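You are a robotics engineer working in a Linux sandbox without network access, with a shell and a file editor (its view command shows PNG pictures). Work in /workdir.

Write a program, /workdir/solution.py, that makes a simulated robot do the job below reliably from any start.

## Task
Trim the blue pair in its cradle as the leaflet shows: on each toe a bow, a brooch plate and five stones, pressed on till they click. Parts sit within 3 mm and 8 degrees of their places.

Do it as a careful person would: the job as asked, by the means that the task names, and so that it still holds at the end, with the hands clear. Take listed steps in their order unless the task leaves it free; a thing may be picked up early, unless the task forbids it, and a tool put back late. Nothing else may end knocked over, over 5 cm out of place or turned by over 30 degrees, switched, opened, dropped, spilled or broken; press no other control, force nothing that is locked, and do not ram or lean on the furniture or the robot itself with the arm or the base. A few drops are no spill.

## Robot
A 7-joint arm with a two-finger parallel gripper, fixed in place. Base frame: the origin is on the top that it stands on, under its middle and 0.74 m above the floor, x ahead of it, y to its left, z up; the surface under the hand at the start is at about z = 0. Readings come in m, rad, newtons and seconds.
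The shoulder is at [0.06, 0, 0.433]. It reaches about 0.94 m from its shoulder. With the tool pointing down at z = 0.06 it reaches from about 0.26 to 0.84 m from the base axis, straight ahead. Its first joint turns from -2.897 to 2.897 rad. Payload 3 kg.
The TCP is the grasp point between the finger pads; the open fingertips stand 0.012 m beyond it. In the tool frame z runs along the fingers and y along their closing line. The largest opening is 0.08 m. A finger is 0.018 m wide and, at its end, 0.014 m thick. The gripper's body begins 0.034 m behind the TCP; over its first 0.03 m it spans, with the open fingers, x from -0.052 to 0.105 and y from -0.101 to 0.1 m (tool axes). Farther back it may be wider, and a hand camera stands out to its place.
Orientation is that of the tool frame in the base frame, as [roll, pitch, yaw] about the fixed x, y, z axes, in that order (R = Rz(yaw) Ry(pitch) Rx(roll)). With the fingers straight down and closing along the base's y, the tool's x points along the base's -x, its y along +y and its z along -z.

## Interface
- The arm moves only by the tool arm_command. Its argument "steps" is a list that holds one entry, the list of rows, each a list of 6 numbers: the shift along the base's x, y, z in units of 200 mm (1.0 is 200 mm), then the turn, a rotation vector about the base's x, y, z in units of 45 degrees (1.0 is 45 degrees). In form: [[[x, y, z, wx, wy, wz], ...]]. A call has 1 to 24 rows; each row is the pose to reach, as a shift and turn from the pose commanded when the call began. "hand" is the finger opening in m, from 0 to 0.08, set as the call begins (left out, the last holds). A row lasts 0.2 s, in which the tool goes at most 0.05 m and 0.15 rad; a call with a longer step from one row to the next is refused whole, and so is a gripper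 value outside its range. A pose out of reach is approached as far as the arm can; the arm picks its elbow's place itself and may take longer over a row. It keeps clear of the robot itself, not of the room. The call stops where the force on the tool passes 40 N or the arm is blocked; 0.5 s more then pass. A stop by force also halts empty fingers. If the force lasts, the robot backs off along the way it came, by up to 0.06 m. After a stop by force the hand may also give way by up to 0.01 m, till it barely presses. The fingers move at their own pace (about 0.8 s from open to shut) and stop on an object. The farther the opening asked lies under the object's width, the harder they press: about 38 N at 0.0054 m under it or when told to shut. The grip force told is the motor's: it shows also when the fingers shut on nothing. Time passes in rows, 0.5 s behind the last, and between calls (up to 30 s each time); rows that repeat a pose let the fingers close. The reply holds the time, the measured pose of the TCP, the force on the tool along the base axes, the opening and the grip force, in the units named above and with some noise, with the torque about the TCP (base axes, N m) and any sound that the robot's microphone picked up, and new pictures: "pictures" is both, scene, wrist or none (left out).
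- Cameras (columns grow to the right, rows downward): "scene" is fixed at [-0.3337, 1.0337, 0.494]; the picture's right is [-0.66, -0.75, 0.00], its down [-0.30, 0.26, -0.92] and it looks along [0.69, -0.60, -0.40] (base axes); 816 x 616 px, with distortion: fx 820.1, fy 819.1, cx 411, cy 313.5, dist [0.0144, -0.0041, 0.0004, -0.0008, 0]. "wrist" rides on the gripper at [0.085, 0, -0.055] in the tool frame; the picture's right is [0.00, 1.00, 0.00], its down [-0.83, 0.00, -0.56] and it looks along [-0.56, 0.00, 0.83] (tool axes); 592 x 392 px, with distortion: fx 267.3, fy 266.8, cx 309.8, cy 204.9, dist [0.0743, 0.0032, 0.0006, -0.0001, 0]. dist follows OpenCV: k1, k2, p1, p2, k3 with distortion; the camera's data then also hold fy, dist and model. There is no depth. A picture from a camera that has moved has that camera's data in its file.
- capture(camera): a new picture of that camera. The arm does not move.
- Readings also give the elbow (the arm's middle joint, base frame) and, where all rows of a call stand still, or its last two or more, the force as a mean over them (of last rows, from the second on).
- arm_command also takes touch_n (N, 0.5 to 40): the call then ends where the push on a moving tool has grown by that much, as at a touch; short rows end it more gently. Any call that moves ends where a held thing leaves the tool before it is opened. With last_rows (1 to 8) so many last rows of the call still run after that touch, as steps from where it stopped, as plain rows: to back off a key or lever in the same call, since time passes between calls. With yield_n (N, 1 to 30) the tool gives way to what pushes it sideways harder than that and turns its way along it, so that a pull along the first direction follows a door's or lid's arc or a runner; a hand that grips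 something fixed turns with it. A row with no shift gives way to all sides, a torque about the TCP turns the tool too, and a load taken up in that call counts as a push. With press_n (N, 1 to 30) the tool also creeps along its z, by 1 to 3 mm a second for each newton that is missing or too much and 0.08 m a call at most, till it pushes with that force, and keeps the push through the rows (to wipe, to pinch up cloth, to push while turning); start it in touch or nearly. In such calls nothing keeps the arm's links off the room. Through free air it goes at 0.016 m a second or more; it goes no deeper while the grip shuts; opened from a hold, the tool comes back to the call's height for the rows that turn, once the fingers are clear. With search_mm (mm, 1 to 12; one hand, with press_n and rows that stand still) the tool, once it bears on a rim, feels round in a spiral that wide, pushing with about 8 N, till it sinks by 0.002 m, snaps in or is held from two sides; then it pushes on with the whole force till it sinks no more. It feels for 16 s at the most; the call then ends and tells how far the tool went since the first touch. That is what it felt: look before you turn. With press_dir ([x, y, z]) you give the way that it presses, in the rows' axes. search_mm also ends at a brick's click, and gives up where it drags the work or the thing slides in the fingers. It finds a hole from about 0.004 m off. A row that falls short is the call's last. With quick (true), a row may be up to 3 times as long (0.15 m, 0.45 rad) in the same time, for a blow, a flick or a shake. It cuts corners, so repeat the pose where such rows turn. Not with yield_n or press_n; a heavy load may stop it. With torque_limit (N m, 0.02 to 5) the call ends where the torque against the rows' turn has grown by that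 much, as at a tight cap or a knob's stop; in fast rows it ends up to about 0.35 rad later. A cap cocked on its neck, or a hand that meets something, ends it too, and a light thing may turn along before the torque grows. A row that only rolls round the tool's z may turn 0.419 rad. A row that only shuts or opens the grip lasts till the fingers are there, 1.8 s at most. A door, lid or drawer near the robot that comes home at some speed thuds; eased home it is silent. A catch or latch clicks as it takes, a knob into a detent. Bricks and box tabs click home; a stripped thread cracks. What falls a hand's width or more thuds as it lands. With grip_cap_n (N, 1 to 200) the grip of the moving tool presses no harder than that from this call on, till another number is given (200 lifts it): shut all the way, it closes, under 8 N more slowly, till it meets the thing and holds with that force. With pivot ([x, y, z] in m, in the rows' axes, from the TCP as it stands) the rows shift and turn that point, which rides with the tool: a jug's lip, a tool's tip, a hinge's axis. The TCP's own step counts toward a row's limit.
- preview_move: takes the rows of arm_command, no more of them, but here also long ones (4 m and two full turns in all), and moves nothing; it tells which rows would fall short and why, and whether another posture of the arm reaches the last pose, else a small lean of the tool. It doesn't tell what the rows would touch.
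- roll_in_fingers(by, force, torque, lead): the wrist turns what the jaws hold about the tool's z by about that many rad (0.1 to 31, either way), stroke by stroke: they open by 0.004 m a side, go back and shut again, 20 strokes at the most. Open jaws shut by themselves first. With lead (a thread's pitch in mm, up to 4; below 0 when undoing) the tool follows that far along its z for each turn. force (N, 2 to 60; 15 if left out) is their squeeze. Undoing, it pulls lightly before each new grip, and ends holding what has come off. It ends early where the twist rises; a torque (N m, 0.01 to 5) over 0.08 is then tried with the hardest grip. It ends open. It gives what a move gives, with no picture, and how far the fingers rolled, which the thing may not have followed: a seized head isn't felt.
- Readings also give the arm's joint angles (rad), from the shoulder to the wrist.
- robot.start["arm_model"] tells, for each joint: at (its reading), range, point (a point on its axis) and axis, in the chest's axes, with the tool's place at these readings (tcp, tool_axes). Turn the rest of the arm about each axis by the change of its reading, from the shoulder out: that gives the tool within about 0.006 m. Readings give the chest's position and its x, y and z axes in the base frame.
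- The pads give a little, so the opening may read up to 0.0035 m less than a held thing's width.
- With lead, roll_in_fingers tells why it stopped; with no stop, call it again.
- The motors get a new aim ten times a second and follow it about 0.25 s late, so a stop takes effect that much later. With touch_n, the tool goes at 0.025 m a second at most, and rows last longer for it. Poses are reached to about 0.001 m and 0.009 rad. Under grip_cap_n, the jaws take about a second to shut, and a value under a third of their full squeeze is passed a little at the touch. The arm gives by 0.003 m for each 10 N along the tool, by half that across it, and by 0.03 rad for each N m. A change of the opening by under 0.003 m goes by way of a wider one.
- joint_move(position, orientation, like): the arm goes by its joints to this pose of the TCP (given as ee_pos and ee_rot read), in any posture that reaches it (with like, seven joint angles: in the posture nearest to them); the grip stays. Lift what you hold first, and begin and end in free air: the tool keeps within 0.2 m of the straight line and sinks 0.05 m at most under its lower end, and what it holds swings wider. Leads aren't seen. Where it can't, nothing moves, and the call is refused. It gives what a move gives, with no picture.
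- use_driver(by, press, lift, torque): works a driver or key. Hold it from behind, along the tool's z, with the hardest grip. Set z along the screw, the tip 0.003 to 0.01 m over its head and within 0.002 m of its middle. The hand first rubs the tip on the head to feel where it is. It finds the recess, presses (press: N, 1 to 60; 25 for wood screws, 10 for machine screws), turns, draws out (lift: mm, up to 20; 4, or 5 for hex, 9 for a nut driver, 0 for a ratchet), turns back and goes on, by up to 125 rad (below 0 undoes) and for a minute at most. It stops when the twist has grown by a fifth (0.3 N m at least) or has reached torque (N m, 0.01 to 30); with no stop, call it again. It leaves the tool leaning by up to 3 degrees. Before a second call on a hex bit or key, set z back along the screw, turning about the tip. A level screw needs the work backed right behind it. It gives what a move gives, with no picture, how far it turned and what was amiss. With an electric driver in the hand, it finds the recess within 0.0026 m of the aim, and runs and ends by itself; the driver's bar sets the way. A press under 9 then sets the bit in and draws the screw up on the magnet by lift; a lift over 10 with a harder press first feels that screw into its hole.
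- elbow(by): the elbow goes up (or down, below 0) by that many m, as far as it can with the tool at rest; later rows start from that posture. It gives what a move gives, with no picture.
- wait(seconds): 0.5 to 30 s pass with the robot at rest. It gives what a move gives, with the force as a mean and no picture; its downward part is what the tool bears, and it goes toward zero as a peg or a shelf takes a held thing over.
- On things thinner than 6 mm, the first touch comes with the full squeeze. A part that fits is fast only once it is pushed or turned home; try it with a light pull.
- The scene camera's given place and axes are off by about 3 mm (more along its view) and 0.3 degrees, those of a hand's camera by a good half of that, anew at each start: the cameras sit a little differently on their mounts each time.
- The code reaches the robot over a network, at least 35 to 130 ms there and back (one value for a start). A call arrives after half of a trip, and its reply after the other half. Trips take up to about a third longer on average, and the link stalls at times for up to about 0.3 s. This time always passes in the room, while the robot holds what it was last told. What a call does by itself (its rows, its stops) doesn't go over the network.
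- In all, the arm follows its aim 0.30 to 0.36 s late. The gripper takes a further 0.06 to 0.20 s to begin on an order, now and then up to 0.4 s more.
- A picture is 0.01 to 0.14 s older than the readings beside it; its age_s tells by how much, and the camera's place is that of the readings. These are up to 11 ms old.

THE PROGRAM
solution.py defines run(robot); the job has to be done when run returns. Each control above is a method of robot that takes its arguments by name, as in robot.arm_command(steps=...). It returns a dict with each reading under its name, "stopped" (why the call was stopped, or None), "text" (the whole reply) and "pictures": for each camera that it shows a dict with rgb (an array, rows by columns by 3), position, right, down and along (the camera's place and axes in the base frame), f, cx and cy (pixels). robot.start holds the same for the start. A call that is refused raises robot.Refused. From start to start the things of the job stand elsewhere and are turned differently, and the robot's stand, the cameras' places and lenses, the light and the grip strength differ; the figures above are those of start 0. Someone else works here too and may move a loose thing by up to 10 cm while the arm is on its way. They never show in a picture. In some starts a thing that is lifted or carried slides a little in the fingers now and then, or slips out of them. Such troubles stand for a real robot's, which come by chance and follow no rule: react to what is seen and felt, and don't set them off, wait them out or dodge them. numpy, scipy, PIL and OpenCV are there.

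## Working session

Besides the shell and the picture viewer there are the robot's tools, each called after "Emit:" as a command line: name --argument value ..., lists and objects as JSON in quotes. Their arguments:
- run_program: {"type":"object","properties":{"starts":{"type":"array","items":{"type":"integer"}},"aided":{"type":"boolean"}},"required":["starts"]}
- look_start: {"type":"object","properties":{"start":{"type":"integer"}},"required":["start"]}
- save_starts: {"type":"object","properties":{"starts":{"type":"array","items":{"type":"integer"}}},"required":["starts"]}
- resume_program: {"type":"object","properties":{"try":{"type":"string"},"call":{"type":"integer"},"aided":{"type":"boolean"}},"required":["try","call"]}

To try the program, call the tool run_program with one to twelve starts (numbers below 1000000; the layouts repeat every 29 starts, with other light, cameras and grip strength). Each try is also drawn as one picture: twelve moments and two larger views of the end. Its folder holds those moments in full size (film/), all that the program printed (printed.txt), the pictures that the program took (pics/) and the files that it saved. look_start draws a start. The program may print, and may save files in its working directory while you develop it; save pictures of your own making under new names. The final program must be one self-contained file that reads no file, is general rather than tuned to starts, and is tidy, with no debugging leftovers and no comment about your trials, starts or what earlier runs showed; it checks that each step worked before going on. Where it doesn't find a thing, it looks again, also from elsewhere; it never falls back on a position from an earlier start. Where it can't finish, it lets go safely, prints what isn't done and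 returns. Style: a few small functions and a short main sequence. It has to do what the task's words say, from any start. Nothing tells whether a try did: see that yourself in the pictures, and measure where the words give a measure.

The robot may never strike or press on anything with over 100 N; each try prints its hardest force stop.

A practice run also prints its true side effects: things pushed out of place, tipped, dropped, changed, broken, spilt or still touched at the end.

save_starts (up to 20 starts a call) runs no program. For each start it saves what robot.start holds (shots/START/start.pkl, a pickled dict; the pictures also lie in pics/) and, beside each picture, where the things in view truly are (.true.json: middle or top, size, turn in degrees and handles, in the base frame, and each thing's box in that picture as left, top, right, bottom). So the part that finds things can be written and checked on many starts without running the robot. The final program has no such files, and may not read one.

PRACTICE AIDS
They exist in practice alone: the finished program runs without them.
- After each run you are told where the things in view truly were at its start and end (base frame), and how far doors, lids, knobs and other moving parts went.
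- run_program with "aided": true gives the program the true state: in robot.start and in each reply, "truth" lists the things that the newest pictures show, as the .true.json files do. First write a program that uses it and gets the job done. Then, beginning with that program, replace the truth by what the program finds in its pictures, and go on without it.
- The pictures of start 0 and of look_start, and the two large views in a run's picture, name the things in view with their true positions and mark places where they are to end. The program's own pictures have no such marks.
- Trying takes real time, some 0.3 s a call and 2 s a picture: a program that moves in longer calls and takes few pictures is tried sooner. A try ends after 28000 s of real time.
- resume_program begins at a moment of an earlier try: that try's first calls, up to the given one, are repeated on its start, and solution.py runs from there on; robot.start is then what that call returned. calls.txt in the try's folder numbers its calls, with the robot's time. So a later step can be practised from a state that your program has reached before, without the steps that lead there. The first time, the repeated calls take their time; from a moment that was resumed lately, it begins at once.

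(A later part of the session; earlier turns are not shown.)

Emit:
run_program --starts '[406,407,408,409,410,411,412,413,414,415]' --aided false

```text
start 406: the program ran to its end; ended at 929 s after 458 calls; force stops 0; side effects: none; picture: runs/035_start406/film.png
truly, at the start (base frame, m): shoe cradle middle [0.375, 0.32, 0.027], turned -90.0 degrees; blue left shoe middle [0.413, -0.08, 0.063], turned -99.0 degrees; blue right shoe middle [0.466, 0.128, 0.061], turned 78.0 degrees; white bow middle [0.23, 0.68, 0.024], turned -90.0 degrees; gold brooch plate middle [0.373, 0.68, 0.025], turned -90.0 degrees; white bow middle [0.298, 0.68, 0.024], turned -90.0 degrees; gold brooch plate middle [0.447, 0.68, 0.025], turned -90.0 degrees; pink stone middle [0.232, 0.753, 0.015], turned 139.0 degrees; pink stone middle [0.458, 0.474, 0.015], turned -8.0 degrees; pink stone middle [0.187, 0.569, 0.015], turned 10.0 degrees; pink stone middle [0.243, 0.514, 0.015], turned 94.0 degrees; green centre stone middle [0.46, 0.565, 0.018], turned 128.0 degrees; pink stone middle [0.437, 0.614, 0.015], turned 60.0 degrees; pink stone middle [0.203, 0.762, 0.015], turned -1.0 degrees; pink stone middle [0.172, 0.701, 0.015], turned 135.0 degrees; pink stone middle [0.334, 0.464, 0.015], turned -113.0 degrees
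truly, at the end (base frame, m): shoe cradle middle [0.375, 0.32, 0.027], turned -90.0 degrees; blue left shoe middle [0.374, 0.264, 0.081], turned 91.0 degrees; blue right shoe middle [0.373, 0.377, 0.081], turned 90.0 degrees; white bow middle [0.318, 0.263, 0.075], turned -89.0 degrees; gold brooch plate middle [0.317, 0.263, 0.082], turned 0.0 degrees; white bow middle [0.317, 0.378, 0.075], turned -90.0 degrees; gold brooch plate middle [0.316, 0.377, 0.082], turned -90.0 degrees; pink stone middle [0.328, 0.365, 0.087], turned 122.0 degrees; pink stone middle [0.329, 0.275, 0.087], turned -110.0 degrees; pink stone middle [0.329, 0.251, 0.087], turned -47.0 degrees; pink stone middle [0.305, 0.251, 0.087], turned 62.0 degrees; green centre stone middle [0.317, 0.378, 0.09], turned 127.0 degrees; pink stone middle [0.304, 0.365, 0.087], turned 123.0 degrees; pink stone middle [0.328, 0.389, 0.087], turned 45.0 degrees; pink stone middle [0.304, 0.389, 0.087], turned 46.0 degrees; pink stone middle [0.305, 0.275, 0.087], turned -113.0 degrees
Setback: the arm was stopped: stopped in row 13: the held thing left the tool; the commanded pose is now the measured one
Setback: the arm was stopped: stopped in row 10: the held thing left the tool; the commanded pose is now the measured one
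Both shoes are trimmed.

start 407: the program ran to its end; ended at 737 s after 354 calls; force stops 0; side effects: none; picture: runs/035_start407/film.png
truly, at the start (base frame, m): shoe cradle middle [0.341, 0.278, 0.027], turned 87.0 degrees; blue left shoe middle [0.362, -0.172, 0.063], turned -76.0 degrees; blue right shoe middle [0.524, 0.03, 0.06], turned -97.0 degrees; white bow middle [0.23, 0.58, 0.024], turned -90.0 degrees; gold brooch plate middle [0.373, 0.58, 0.025], turned -90.0 degrees; white bow middle [0.298, 0.58, 0.024], turned -90.0 degrees; gold brooch plate middle [0.447, 0.58, 0.025], turned -90.0 degrees; pink stone middle [0.472, 0.446, 0.015], turned -56.0 degrees; pink stone middle [0.438, 0.675, 0.015], turned 102.0 degrees; pink stone middle [0.267, 0.425, 0.015], turned -57.0 degrees; pink stone middle [0.193, 0.421, 0.015], turned -161.0 degrees; green centre stone middle [0.135, 0.415, 0.009], turned -86.0 degrees; pink stone middle [0.288, 0.661, 0.015], turned 36.0 degrees; pink stone middle [0.176, 0.31, 0.015], turned -101.0 degrees; pink stone middle [0.508, 0.429, 0.015], turned -75.0 degrees; pink stone middle [0.345, 0.654, 0.015], turned 118.0 degrees
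truly, at the end (base frame, m): shoe cradle middle [0.341, 0.278, 0.027], turned 87.0 degrees; blue left shoe middle [0.346, 0.333, 0.081], turned -93.0 degrees; blue right shoe middle [0.34, 0.222, 0.081], turned -94.0 degrees; white bow middle [0.402, 0.331, 0.075], turned -93.0 degrees; gold brooch plate middle [0.402, 0.331, 0.082], turned 177.0 degrees; white bow middle [0.397, 0.218, 0.075], turned -93.0 degrees; gold brooch plate middle [0.397, 0.218, 0.082], turned -1.0 degrees; pink stone middle [0.389, 0.32, 0.087], turned -30.0 degrees; pink stone middle [0.409, 0.229, 0.087], turned 161.0 degrees; pink stone middle [0.413, 0.319, 0.087], turned 179.0 degrees; pink stone middle [0.391, 0.344, 0.087], turned -104.0 degrees; green centre stone middle [0.396, 0.218, 0.09], turned -2.0 degrees; pink stone middle [0.384, 0.206, 0.087], turned 33.0 degrees; pink stone middle [0.415, 0.343, 0.087], turned -57.0 degrees; pink stone middle [0.385, 0.23, 0.087], turned -137.0 degrees; pink stone middle [0.408, 0.205, 0.087], turned -4.0 degrees
Both shoes are trimmed.

start 408: the program ran to its end; ended at 729 s after 345 calls; force stops 0; side effects: none; picture: runs/035_start408/film.png
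truly, at the start (base frame, m): shoe cradle middle [0.513, -0.035, 0.027], turned 49.0 degrees; blue left shoe middle [0.25, -0.271, 0.063], turned 45.0 degrees; blue right shoe middle [0.331, -0.19, 0.063], turned 45.0 degrees; white bow middle [0.644, 0.318, 0.024], turned -135.0 degrees; gold brooch plate middle [0.745, 0.217, 0.025], turned -135.0 degrees; white bow middle [0.692, 0.27, 0.024], turned -135.0 degrees; gold brooch plate middle [0.797, 0.165, 0.025], turned -135.0 degrees; pink stone middle [0.73, 0.151, 0.015], turned -100.0 degrees; pink stone middle [0.566, 0.342, 0.015], turned -68.0 degrees; pink stone middle [0.716, 0.339, 0.015], turned 103.0 degrees; pink stone middle [0.652, 0.181, 0.015], turned 171.0 degrees; green centre stone middle [0.775, 0.086, 0.018], turned 108.0 degrees; pink stone middle [0.8, 0.242, 0.015], turned 4.0 degrees; pink stone middle [0.483, 0.283, 0.006], turned 63.0 degrees; pink stone middle [0.528, 0.196, 0.015], turned 169.0 degrees; pink stone middle [0.375, 0.095, 0.015], turned -86.0 degrees
truly, at the end (base frame, m): shoe cradle middle [0.513, -0.035, 0.027], turned 49.0 degrees; blue left shoe middle [0.552, 0.006, 0.081], turned -132.0 degrees; blue right shoe middle [0.478, -0.078, 0.081], turned -132.0 degrees; white bow middle [0.594, -0.031, 0.075], turned -132.0 degrees; gold brooch plate middle [0.594, -0.032, 0.082], turned -42.0 degrees; white bow middle [0.52, -0.115, 0.075], turned -131.0 degrees; gold brooch plate middle [0.52, -0.116, 0.082], turned 139.0 degrees; pink stone middle [0.519, -0.099, 0.087], turned 175.0 degrees; pink stone middle [0.611, -0.031, 0.087], turned -110.0 degrees; pink stone middle [0.503, -0.117, 0.087], turned 166.0 degrees; pink stone middle [0.593, -0.015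, 0.087], turned 115.0 degrees; green centre stone middle [0.52, -0.116, 0.09], turned 125.0 degrees; pink stone middle [0.521, -0.133, 0.087], turned -86.0 degrees; pink stone middle [0.595, -0.049, 0.087], turned -162.0 degrees; pink stone middle [0.577, -0.033, 0.087], turned 143.0 degrees; pink stone middle [0.537, -0.115, 0.087], turned -67.0 degrees
Both shoes are trimmed.

start 409: the program ran to its end; ended at 851 s after 392 calls; force stops 0; side effects: none; picture: runs/035_start409/film.png
truly, at the start (base frame, m): shoe cradle middle [0.395, -0.001, 0.027], turned -171.0 degrees; blue left shoe middle [0.424, -0.347, 0.063], turned -79.0 degrees; blue right shoe middle [0.369, -0.2, 0.063], turned 90.0 degrees; white bow middle [0.23, 0.38, 0.024], turned -90.0 degrees; gold brooch plate middle [0.373, 0.38, 0.025], turned -90.0 degrees; white bow middle [0.298, 0.38, 0.024], turned -90.0 degrees; gold brooch plate middle [0.447, 0.38, 0.025], turned -90.0 degrees; pink stone middle [0.318, 0.477, 0.015], turned 79.0 degrees; pink stone middle [0.311, 0.25, 0.015], turned -147.0 degrees; pink stone middle [0.407, 0.246, 0.015], turned -77.0 degrees; pink stone middle [0.405, 0.197, 0.015], turned 73.0 degrees; green centre stone middle [0.173, 0.322, 0.018], turned 80.0 degrees; pink stone middle [0.518, 0.291, 0.015], turned 48.0 degrees; pink stone middle [0.229, 0.323, 0.015], turned -17.0 degrees; pink stone middle [0.225, 0.217, 0.015], turned -16.0 degrees; pink stone middle [0.451, 0.445, 0.015], turned 162.0 degrees
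truly, at the end (base frame, m): shoe cradle middle [0.395, -0.001, 0.027], turned -171.0 degrees; blue left shoe middle [0.339, -0.009, 0.081], turned 9.0 degrees; blue right shoe middle [0.45, 0.009, 0.081], turned 10.0 degrees; white bow middle [0.441, 0.065, 0.075], turned -170.0 degrees; gold brooch plate middle [0.33, 0.047, 0.082], turned -82.0 degrees; white bow middle [0.33, 0.047, 0.075], turned -171.0 degrees; gold brooch plate middle [0.441, 0.065, 0.082], turned -79.0 degrees; pink stone middle [0.316, 0.057, 0.087], turned -17.0 degrees; pink stone middle [0.431, 0.051, 0.087], turned -106.0 degrees; pink stone middle [0.34, 0.06, 0.087], turned -99.0 degrees; green centre stone middle [0.441, 0.065, 0.09], turned 32.0 degrees; pink stone middle [0.319, 0.033, 0.087], turned 101.0 degrees; pink stone middle [0.45, 0.079, 0.087], turned -38.0 degrees; pink stone middle [0.455, 0.055, 0.087], turned 145.0 degrees; pink stone middle [0.427, 0.074, 0.087], turned 97.0 degrees; green centre stone middle [0.33, 0.047, 0.09], turned 135.0 degrees
Setback: the arm was stopped: out of reach
Setback: no centre stone was found
Both shoes are trimmed.

start 410: the program ran to its end; ended at 831 s after 434 calls; force stops 0; side effects: none; picture: runs/035_start410/film.png
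truly, at the start (base frame, m): shoe cradle middle [0.202, -0.372, 0.027], turned -82.0 degrees; blue left shoe middle [-0.115, -0.368, 0.063], turned 0.0 degrees; blue right shoe middle [0.0, -0.368, 0.063], turned 0.0 degrees; white bow middle [0.58, -0.23, 0.024], turned -180.0 degrees; gold brooch plate middle [0.58, -0.373, 0.025], turned 180.0 degrees; white bow middle [0.58, -0.298, 0.024], turned -180.0 degrees; gold brooch plate middle [0.58, -0.447, 0.025], turned 180.0 degrees; pink stone middle [0.642, -0.519, 0.015], turned 88.0 degrees; pink stone middle [0.507, -0.216, 0.015], turned 44.0 degrees; pink stone middle [0.664, -0.483, 0.015], turned -147.0 degrees; pink stone middle [0.398, -0.337, 0.015], turned 92.0 degrees; green centre stone middle [0.646, -0.264, 0.018], turned -25.0 degrees; pink stone middle [0.165, -0.206, 0.015], turned 84.0 degrees; pink stone middle [0.427, -0.335, 0.015], turned -31.0 degrees; pink stone middle [0.367, -0.464, 0.015], turned -62.0 degrees; pink stone middle [0.525, -0.174, 0.015], turned -151.0 degrees
truly, at the end (base frame, m): shoe cradle middle [0.202, -0.372, 0.027], turned -82.0 degrees; blue left shoe middle [0.209, -0.429, 0.081], turned 98.0 degrees; blue right shoe middle [0.193, -0.316, 0.081], turned 97.0 degrees; white bow middle [0.153, -0.437, 0.075], turned 97.0 degrees; gold brooch plate middle [0.152, -0.436, 0.082], turned -173.0 degrees; white bow middle [0.136, -0.323, 0.075], turned 97.0 degrees; gold brooch plate middle [0.136, -0.323, 0.082], turned -172.0 degrees; pink stone middle [0.147, -0.309, 0.087], turned -145.0 degrees; pink stone middle [0.142, -0.45, 0.087], turned -72.0 degrees; pink stone middle [0.15, -0.333, 0.087], turned 155.0 degrees; pink stone middle [0.162, -0.423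, 0.087], turned 117.0 degrees; green centre stone middle [0.137, -0.323, 0.09], turned -120.0 degrees; pink stone middle [0.126, -0.336, 0.087], turned -116.0 degrees; pink stone middle [0.139, -0.426, 0.087], turned -11.0 degrees; pink stone middle [0.123, -0.312, 0.087], turned -114.0 degrees; pink stone middle [0.166, -0.447, 0.087], turned -145.0 degrees
Both shoes are trimmed.

start 411: the program ran to its end; ended at 715 s after 360 calls; force stops 0; side effects: none; picture: runs/035_start411/film.png
truly, at the start (base frame, m): shoe cradle middle [0.375, 0.27, 0.027], turned -90.0 degrees; blue left shoe middle [0.369, -0.065, 0.063], turned 90.0 degrees; blue right shoe middle [0.368, 0.05, 0.063], turned 90.0 degrees; white bow middle [0.23, 0.63, 0.024], turned -90.0 degrees; gold brooch plate middle [0.373, 0.63, 0.025], turned -90.0 degrees; white bow middle [0.298, 0.63, 0.024], turned -90.0 degrees; gold brooch plate middle [0.447, 0.63, 0.025], turned -90.0 degrees; pink stone middle [0.452, 0.448, 0.015], turned 97.0 degrees; pink stone middle [0.253, 0.447, 0.015], turned -151.0 degrees; pink stone middle [0.405, 0.439, 0.015], turned 178.0 degrees; pink stone middle [0.356, 0.716, 0.015], turned -53.0 degrees; green centre stone middle [0.175, 0.444, 0.018], turned -161.0 degrees; pink stone middle [0.5, 0.408, 0.015], turned 24.0 degrees; pink stone middle [0.444, 0.543, 0.015], turned -42.0 degrees; pink stone middle [0.304, 0.693, 0.015], turned -83.0 degrees; pink stone middle [0.172, 0.589, 0.015], turned 55.0 degrees
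truly, at the end (base frame, m): shoe cradle middle [0.375, 0.27, 0.027], turned -90.0 degrees; blue left shoe middle [0.374, 0.215, 0.081], turned 90.0 degrees; blue right shoe middle [0.373, 0.326, 0.081], turned 90.0 degrees; white bow middle [0.317, 0.214, 0.075], turned -90.0 degrees; gold brooch plate middle [0.317, 0.214, 0.082], turned 179.0 degrees; white bow middle [0.317, 0.327, 0.075], turned -90.0 degrees; gold brooch plate middle [0.317, 0.326, 0.082], turned 0.0 degrees; pink stone middle [0.305, 0.203, 0.087], turned 99.0 degrees; pink stone middle [0.306, 0.227, 0.087], turned -107.0 degrees; pink stone middle [0.305, 0.339, 0.087], turned -98.0 degrees; green centre stone middle [0.317, 0.215, 0.09], turned 154.0 degrees; pink stone middle [0.33, 0.226, 0.087], turned 53.0 degrees; pink stone middle [0.329, 0.314, 0.087], turned -88.0 degrees; pink stone middle [0.329, 0.338, 0.087], turned -36.0 degrees; pink stone middle [0.305, 0.315, 0.087], turned 57.0 degrees; green centre stone middle [0.317, 0.327, 0.09], turned 94.0 degrees
Both shoes are trimmed.

start 412: the program ran to its end; ended at 745 s after 353 calls; force stops 0; side effects: none; picture: runs/035_start412/film.png
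truly, at the start (base frame, m): shoe cradle middle [0.421, -0.11, 0.027], turned -135.0 degrees; blue left shoe middle [0.179, -0.342, 0.063], turned 45.0 degrees; blue right shoe middle [0.26, -0.261, 0.063], turned 45.0 degrees; white bow middle [0.573, 0.247, 0.024], turned -135.0 degrees; gold brooch plate middle [0.674, 0.146, 0.025], turned -135.0 degrees; white bow middle [0.621, 0.199, 0.024], turned -135.0 degrees; gold brooch plate middle [0.726, 0.094, 0.025], turned -135.0 degrees; pink stone middle [0.476, 0.032, 0.015], turned 60.0 degrees; pink stone middle [0.332, 0.1, 0.015], turned 174.0 degrees; pink stone middle [0.455, 0.064, 0.015], turned -52.0 degrees; pink stone middle [0.529, 0.182, 0.015], turned 130.0 degrees; green centre stone middle [0.457, 0.168, 0.018], turned -134.0 degrees; pink stone middle [0.808, 0.11, 0.015], turned -53.0 degrees; pink stone middle [0.588, -0.066, 0.015], turned 123.0 degrees; pink stone middle [0.378, 0.104, 0.015], turned 165.0 degrees; pink stone middle [0.427, 0.148, 0.015], turned 85.0 degrees
truly, at the end (base frame, m): shoe cradle middle [0.421, -0.11, 0.027], turned -135.0 degrees; blue left shoe middle [0.379, -0.148, 0.081], turned 45.0 degrees; blue right shoe middle [0.459, -0.068, 0.081], turned 45.0 degrees; white bow middle [0.339, -0.108, 0.075], turned -136.0 degrees; gold brooch plate middle [0.34, -0.108, 0.082], turned -45.0 degrees; white bow middle [0.42, -0.028, 0.075], turned -135.0 degrees; gold brooch plate middle [0.419, -0.028, 0.082], turned -47.0 degrees; pink stone middle [0.357, -0.107, 0.087], turned 45.0 degrees; pink stone middle [0.436, -0.029, 0.087], turned -142.0 degrees; pink stone middle [0.34, -0.091, 0.087], turned -67.0 degrees; pink stone middle [0.323, -0.108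, 0.087], turned 115.0 degrees; green centre stone middle [0.339, -0.108, 0.09], turned 167.0 degrees; pink stone middle [0.42, -0.011, 0.087], turned -39.0 degrees; pink stone middle [0.419, -0.045, 0.087], turned 148.0 degrees; pink stone middle [0.403, -0.028, 0.087], turned 82.0 degrees; green centre stone middle [0.419, -0.028, 0.09], turned 86.0 degrees
Setback: the arm was stopped: stopped in row 7: the held thing left the tool; the commanded pose is now the measured one
Both shoes are trimmed.

start 413: the program ran to its end; ended at 744 s after 368 calls; force stops 0; side effects: none; picture: runs/035_start413/film.png
truly, at the start (base frame, m): shoe cradle middle [0.375, 0.22, 0.027], turned -90.0 degrees; blue left shoe middle [0.369, -0.115, 0.063], turned 90.0 degrees; blue right shoe middle [0.368, 0.0, 0.063], turned 90.0 degrees; white bow middle [0.23, 0.58, 0.024], turned -90.0 degrees; gold brooch plate middle [0.373, 0.58, 0.025], turned -90.0 degrees; white bow middle [0.298, 0.58, 0.024], turned -90.0 degrees; gold brooch plate middle [0.447, 0.58, 0.025], turned -90.0 degrees; pink stone middle [0.244, 0.436, 0.015], turned 21.0 degrees; pink stone middle [0.186, 0.432, 0.015], turned -121.0 degrees; pink stone middle [0.468, 0.474, 0.015], turned 28.0 degrees; pink stone middle [0.43, 0.396, 0.015], turned 67.0 degrees; green centre stone middle [0.473, 0.408, 0.018], turned -95.0 degrees; pink stone middle [0.494, 0.366, 0.015], turned -116.0 degrees; pink stone middle [0.186, 0.27, 0.015], turned -10.0 degrees; pink stone middle [0.298, 0.366, 0.015], turned -128.0 degrees; pink stone middle [0.22, 0.658, 0.015], turned 112.0 degrees
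truly, at the end (base frame, m): shoe cradle middle [0.375, 0.22, 0.027], turned -90.0 degrees; blue left shoe middle [0.374, 0.164, 0.081], turned 91.0 degrees; blue right shoe middle [0.372, 0.277, 0.081], turned 90.0 degrees; white bow middle [0.318, 0.164, 0.075], turned -89.0 degrees; gold brooch plate middle [0.317, 0.163, 0.082], turned 0.0 degrees; white bow middle [0.316, 0.277, 0.075], turned -90.0 degrees; gold brooch plate middle [0.316, 0.278, 0.082], turned 1.0 degrees; pink stone middle [0.305, 0.151, 0.087], turned -8.0 degrees; pink stone middle [0.329, 0.175, 0.087], turned -91.0 degrees; pink stone middle [0.304, 0.265, 0.087], turned 104.0 degrees; pink stone middle [0.303, 0.289, 0.087], turned -22.0 degrees; green centre stone middle [0.317, 0.163, 0.09], turned -125.0 degrees; pink stone middle [0.329, 0.151, 0.087], turned -161.0 degrees; pink stone middle [0.328, 0.266, 0.087], turned -40.0 degrees; pink stone middle [0.305, 0.175, 0.087], turned -144.0 degrees; pink stone middle [0.327, 0.29, 0.087], turned 173.0 degrees
Both shoes are trimmed.

start 414: the program ran to its end; ended at 1032 s after 519 calls; force stops 0; side effects: none; picture: runs/035_start414/film.png
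truly, at the start (base frame, m): shoe cradle middle [0.413, 0.186, 0.027], turned 179.0 degrees; blue left shoe middle [0.449, -0.15, 0.063], turned -88.0 degrees; blue right shoe middle [0.365, -0.037, 0.063], turned 95.0 degrees; white bow middle [0.23, 0.58, 0.024], turned -90.0 degrees; gold brooch plate middle [0.373, 0.58, 0.025], turned -90.0 degrees; white bow middle [0.298, 0.58, 0.024], turned -90.0 degrees; gold brooch plate middle [0.447, 0.58, 0.025], turned -90.0 degrees; pink stone middle [0.441, 0.419, 0.015], turned -51.0 degrees; pink stone middle [0.48, 0.441, 0.015], turned -17.0 degrees; pink stone middle [0.144, 0.456, 0.006], turned -44.0 degrees; pink stone middle [0.305, 0.639, 0.015], turned 7.0 degrees; green centre stone middle [0.206, 0.643, 0.018], turned -17.0 degrees; pink stone middle [0.199, 0.469, 0.015], turned 2.0 degrees; pink stone middle [0.311, 0.364, 0.015], turned 21.0 degrees; pink stone middle [0.228, 0.207, 0.015], turned 109.0 degrees; pink stone middle [0.23, 0.368, 0.015], turned -118.0 degrees
truly, at the end (base frame, m): shoe cradle middle [0.413, 0.186, 0.027], turned 179.0 degrees; blue left shoe middle [0.356, 0.187, 0.081], turned 0.0 degrees; blue right shoe middle [0.469, 0.185, 0.081], turned -2.0 degrees; white bow middle [0.357, 0.244, 0.075], turned 180.0 degrees; gold brooch plate middle [0.357, 0.244, 0.082], turned -90.0 degrees; white bow middle [0.471, 0.241, 0.075], turned 179.0 degrees; gold brooch plate middle [0.471, 0.241, 0.082], turned -93.0 degrees; pink stone middle [0.484, 0.252, 0.087], turned 22.0 degrees; pink stone middle [0.46, 0.253, 0.087], turned -48.0 degrees; pink stone middle [0.345, 0.256, 0.087], turned -86.0 degrees; pink stone middle [0.459, 0.229, 0.087], turned -13.0 degrees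; green centre stone middle [0.471, 0.241, 0.09], turned 70.0 degrees; pink stone middle [0.369, 0.256, 0.087], turned 4.0 degrees; pink stone middle [0.345, 0.232, 0.087], turned 98.0 degrees; pink stone middle [0.483, 0.228, 0.087], turned -105.0 degrees; pink stone middle [0.369, 0.232, 0.087], turned -179.0 degrees
Setback: the arm was stopped: stopped in row 11: the held thing left the tool; the commanded pose is now the measured one
Setback: the arm was stopped: stopped in row 11: the held thing left the tool; the commanded pose is now the measured one
Both shoes are trimmed.

start 415: the program ran to its end; ended at 762 s after 374 calls; force stops 0; side effects: none; picture: runs/035_start415/film.png
truly, at the start (base frame, m): shoe cradle middle [0.375, 0.27, 0.027], turned -90.0 degrees; blue left shoe middle [0.332, -0.043, 0.063], turned 90.0 degrees; blue right shoe middle [0.368, 0.05, 0.063], turned 90.0 degrees; white bow middle [0.23, 0.63, 0.024], turned -90.0 degrees; gold brooch plate middle [0.373, 0.63, 0.025], turned -90.0 degrees; white bow middle [0.298, 0.63, 0.024], turned -90.0 degrees; gold brooch plate middle [0.447, 0.63, 0.025], turned -90.0 degrees; pink stone middle [0.308, 0.699, 0.015], turned 97.0 degrees; pink stone middle [0.278, 0.723, 0.015], turned -15.0 degrees; pink stone middle [0.225, 0.489, 0.015], turned 113.0 degrees; pink stone middle [0.358, 0.709, 0.015], turned -80.0 degrees; green centre stone middle [0.499, 0.439, 0.018], turned -166.0 degrees; pink stone middle [0.436, 0.495, 0.015], turned -70.0 degrees; pink stone middle [0.163, 0.678, 0.015], turned -5.0 degrees; pink stone middle [0.507, 0.5, 0.015], turned -33.0 degrees; pink stone middle [0.262, 0.443, 0.015], turned 55.0 degrees
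truly, at the end (base frame, m): shoe cradle middle [0.375, 0.27, 0.027], turned -90.0 degrees; blue left shoe middle [0.372, 0.214, 0.081], turned 91.0 degrees; blue right shoe middle [0.374, 0.327, 0.081], turned 90.0 degrees; white bow middle [0.316, 0.213, 0.075], turned -89.0 degrees; gold brooch plate middle [0.316, 0.213, 0.082], turned 0.0 degrees; white bow middle [0.317, 0.328, 0.075], turned -89.0 degrees; gold brooch plate middle [0.317, 0.327, 0.082], turned 0.0 degrees; pink stone middle [0.305, 0.315, 0.087], turned 144.0 degrees; pink stone middle [0.329, 0.315, 0.087], turned -61.0 degrees; pink stone middle [0.304, 0.201, 0.087], turned 145.0 degrees; pink stone middle [0.329, 0.339, 0.087], turned -23.0 degrees; green centre stone middle [0.317, 0.327, 0.09], turned -161.0 degrees; pink stone middle [0.305, 0.339, 0.087], turned -79.0 degrees; pink stone middle [0.328, 0.225, 0.087], turned -4.0 degrees; pink stone middle [0.304, 0.225, 0.087], turned -35.0 degrees; green centre stone middle [0.316, 0.214, 0.09], turned 111.0 degrees
Both shoes are trimmed.
```

```bash
cd /workdir; ls runs/035_start406 runs/035_start406/film; cat runs/035_start409/printed.txt; head -5 runs/035_start406/calls.txt | cut -c1-250
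```

```text
runs/035_start406:
calls.txt
film
film.png
pics
printed.txt
solution.py

runs/035_start406/film:
00_0s.png
01_50s.png
02_103s.png
03_147s.png
04_184s.png
05_228s.png
06_284s.png
07_372s.png
08_460s.png
09_642s.png
10_794s.png
11_929s.png
Setback: the arm was stopped: out of reach
Setback: no centre stone was found
Both shoes are trimmed.
1 0.3 s preview_move
2 0.5 s preview_move
3 4.2 s arm_command
4 5.1 s preview_move
5 5.3 s preview_move
```

View /workdir/runs/035_start414/film.png

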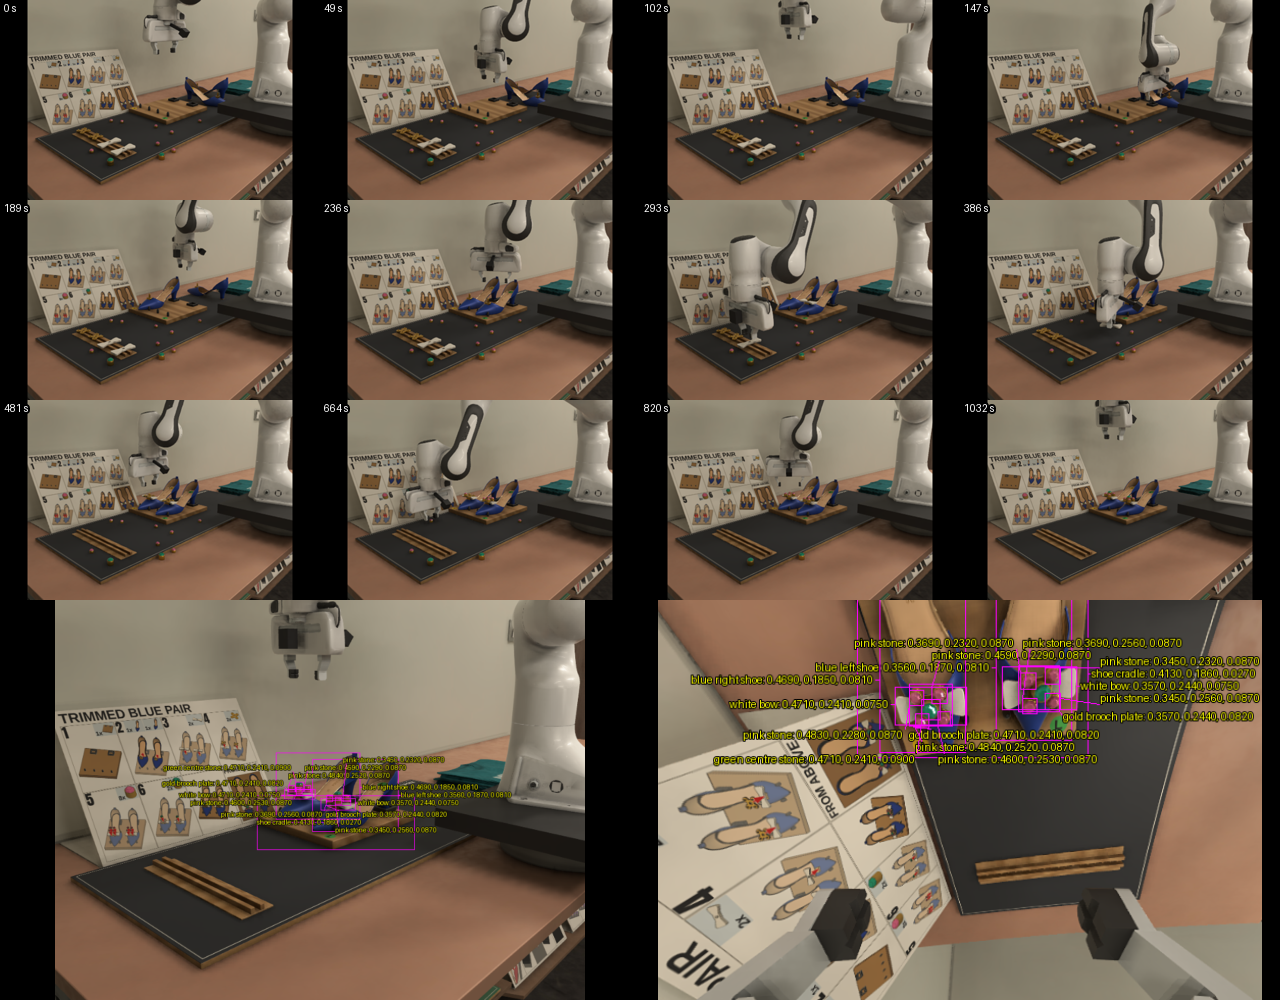

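```bash
cd /workdir && cat > dev/chk.py <<'EOF'
"""usage: chk.py file ; lines: start | cradle x y yaw | then tokens K x y z yaw ;"""
import sys, numpy as np
for line in open(sys.argv[1]):
    if not line.strip(): continue
    head,*rest=line.split(';')
    s,cx,cy,cyaw=head.split(); c=np.array([float(cx),float(cy)]); a=np.radians(float(cyaw)+90)
    R=np.array([[np.cos(a),np.sin(a)],[-np.sin(a),np.cos(a)]])
    worst={}; n={}; wy=0; zbad=[]
    for t in rest:
        k,x,y,z,*yaw=t.split(); p=R@(np.array([float(x),float(y)])-c)
        nom={'S':[(-1.3,q*56.5) for q in(1,-1)],'B':[(-58,q*56.8) for q in(1,-1)]}
        nom['P']=nom['G']=nom['B']; nom['k']=[(u+i,v+j) for u,v in nom['B'] for i in(12,-12) for j in(12,-12)]
        d=min(np.hypot(*(p-q)) for q in nom[k]); worst[k]=max(worst.get(k,0),d); n[k]=n.get(k,0)+1
        if float(z)!={'S':81,'B':75,'P':82,'k':87,'G':90}[k]: zbad.append(t)
        if yaw: wy=max(wy,abs((float(yaw[0])-float(cyaw)+45)%90-45))
    print(s,{k:round(float(v),1) for k,v in worst.items()},n,'yaw',wy,'z wrong:',zbad)
EOF
cat > dev/t035.txt <<'EOF'
406 375 320 -90;S 374 264 81 91;S 373 377 81 90;B 318 263 75 -89;P 317 263 82 0;B 317 378 75 -90;P 316 377 82 -90;k 328 365 87;k 329 275 87;k 329 251 87;k 305 251 87;G 317 378 90;k 304 365 87;k 328 389 87;k 304 389 87;k 305 275 87
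407 341 278 87;S 346 333 81 -93;S 340 222 81 -94;B 402 331 75 -93;P 402 331 82 177;B 397 218 75 -93;P 397 218 82 -1;k 389 320 87;k 409 229 87;k 413 319 87;k 391 344 87;G 396 218 90;k 384 206 87;k 415 343 87;k 385 230 87;k 408 205 87
408 513 -35 49;S 552 6 81 -132;S 478 -78 81 -132;B 594 -31 75 -132;P 594 -32 82 -42;B 520 -115 75 -131;P 520 -116 82 139;k 519 -99 87;k 611 -31 87;k 503 -117 87;k 593 -15 87;G 520 -116 90;k 521 -133 87;k 595 -49 87;k 577 -33 87;k 537 -115 87
409 395 -1 -171;S 339 -9 81 9;S 450 9 81 10;B 441 65 75 -170;P 330 47 82 -82;B 330 47 75 -171;P 441 65 82 -79;k 316 57 87;k 431 51 87;k 340 60 87;G 441 65 90;k 319 33 87;k 450 79 87;k 455 55 87;k 427 74 87;G 330 47 90
410 202 -372 -82;S 209 -429 81 98;S 193 -316 81 97;B 153 -437 75 97;P 152 -436 82 -173;B 136 -323 75 97;P 136 -323 82 -172;k 147 -309 87;k 142 -450 87;k 150 -333 87;k 162 -423 87;G 137 -323 90;k 126 -336 87;k 139 -426 87;k 123 -312 87;k 166 -447 87
411 375 270 -90;S 374 215 81 90;S 373 326 81 90;B 317 214 75 -90;P 317 214 82 179;B 317 327 75 -90;P 317 326 82 0;k 305 203 87;k 306 227 87;k 305 339 87;G 317 215 90;k 330 226 87;k 329 314 87;k 329 338 87;k 305 315 87;G 317 327 90
412 421 -110 -135;S 379 -148 81 45;S 459 -68 81 45;B 339 -108 75 -136;P 340 -108 82 -45;B 420 -28 75 -135;P 419 -28 82 -47;k 357 -107 87;k 436 -29 87;k 340 -91 87;k 323 -108 87;G 339 -108 90;k 420 -11 87;k 419 -45 87;k 403 -28 87;G 419 -28 90
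413 375 220 -90;S 374 164 81 91;S 372 277 81 90;B 318 164 75 -89;P 317 163 82 0;B 316 277 75 -90;P 316 278 82 1;k 305 151 87;k 329 175 87;k 304 265 87;k 303 289 87;G 317 163 90;k 329 151 87;k 328 266 87;k 305 175 87;k 327 290 87
414 413 186 179;S 356 187 81 0;S 469 185 81 -2;B 357 244 75 180;P 357 244 82 -90;B 471 241 75 179;P 471 241 82 -93;k 484 252 87;k 460 253 87;k 345 256 87;k 459 229 87;G 471 241 90;k 369 256 87;k 345 232 87;k 483 228 87;k 369 232 87
415 375 270 -90;S 372 214 81 91;S 374 327 81 90;B 316 213 75 -89;P 316 213 82 0;B 317 328 75 -89;P 317 327 82 0;k 305 315 87;k 329 315 87;k 304 201 87;k 329 339 87;G 317 327 90;k 305 339 87;k 328 225 87;k 304 225 87;G 316 214 90
EOF
python3 dev/chk.py dev/t035.txt
cat > dev/last.py <<'EOF'
import sys, glob, cv2, numpy as np
run=sys.argv[1]; tiles=[]
for d in sorted(glob.glob(f'/workdir/runs/{run}_start*')):
    ps=sorted(glob.glob(d+'/pics/*wrist.png'))
    row=[]
    for p in ps[-2:]:
        im=cv2.imread(p); h,w=im.shape[:2]
        im=cv2.resize(im[20:230,190:430],(300,262),interpolation=cv2.INTER_CUBIC)
        cv2.putText(im,d[-3:]+' '+p.split('/')[-1][:3],(4,18),0,0.6,(255,255,0),2); row.append(im)
    tiles+=row
while len(tiles)%4: tiles.append(0*tiles[0])
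cv2.imwrite(f'/workdir/dev/last_{run}.png',np.vstack([np.hstack(tiles[i:i+4]) for i in range(0,len(tiles),4)]))
EOF
python3 dev/last.py 035; ls runs/035_start406/pics | tail -4
```

```text
406 {'S': 0.9, 'B': 1.2, 'P': 1.0, 'k': 1.0, 'G': 1.2} {'S': 2, 'B': 2, 'P': 2, 'k': 8, 'G': 1} yaw 1.0 z wrong: []
407 {'S': 1.5, 'B': 1.1, 'P': 1.1, 'k': 1.1, 'G': 0.2} {'S': 2, 'B': 2, 'P': 2, 'k': 8, 'G': 1} yaw 2.0 z wrong: []
408 {'S': 1.2, 'B': 1.0, 'P': 1.8, 'k': 2.0, 'G': 0.5} {'S': 2, 'B': 2, 'P': 2, 'k': 8, 'G': 1} yaw 1.0 z wrong: []
409 {'S': 0.6, 'B': 1.0, 'P': 1.0, 'k': 2.0, 'G': 1.0} {'S': 2, 'B': 2, 'P': 2, 'k': 7, 'G': 2} yaw 2.0 z wrong: []
410 {'S': 1.0, 'B': 1.1, 'P': 1.1, 'k': 1.6, 'G': 0.9} {'S': 2, 'B': 2, 'P': 2, 'k': 8, 'G': 1} yaw 1.0 z wrong: []
411 {'S': 1.5, 'B': 0.8, 'P': 0.8, 'k': 2.1, 'G': 1.8} {'S': 2, 'B': 2, 'P': 2, 'k': 7, 'G': 2} yaw 1.0 z wrong: []
412 {'S': 1.5, 'B': 1.4, 'P': 1.4, 'k': 2.2, 'G': 1.4} {'S': 2, 'B': 2, 'P': 2, 'k': 7, 'G': 2} yaw 2.0 z wrong: []
413 {'S': 1.8, 'B': 1.3, 'P': 1.6, 'k': 2.3, 'G': 0.2} {'S': 2, 'B': 2, 'P': 2, 'k': 8, 'G': 1} yaw 1.0 z wrong: []
414 {'S': 1.4, 'B': 2.0, 'P': 2.0, 'k': 3.0, 'G': 2.0} {'S': 2, 'B': 2, 'P': 2, 'k': 8, 'G': 1} yaw 2.0 z wrong: []
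415 {'S': 1.8, 'B': 1.2, 'P': 1.0, 'k': 1.0, 'G': 1.3} {'S': 2, 'B': 2, 'P': 2, 'k': 7, 'G': 2} yaw 1.0 z wrong: []
500_wrist.json
500_wrist.png
502_wrist.json
502_wrist.png
```

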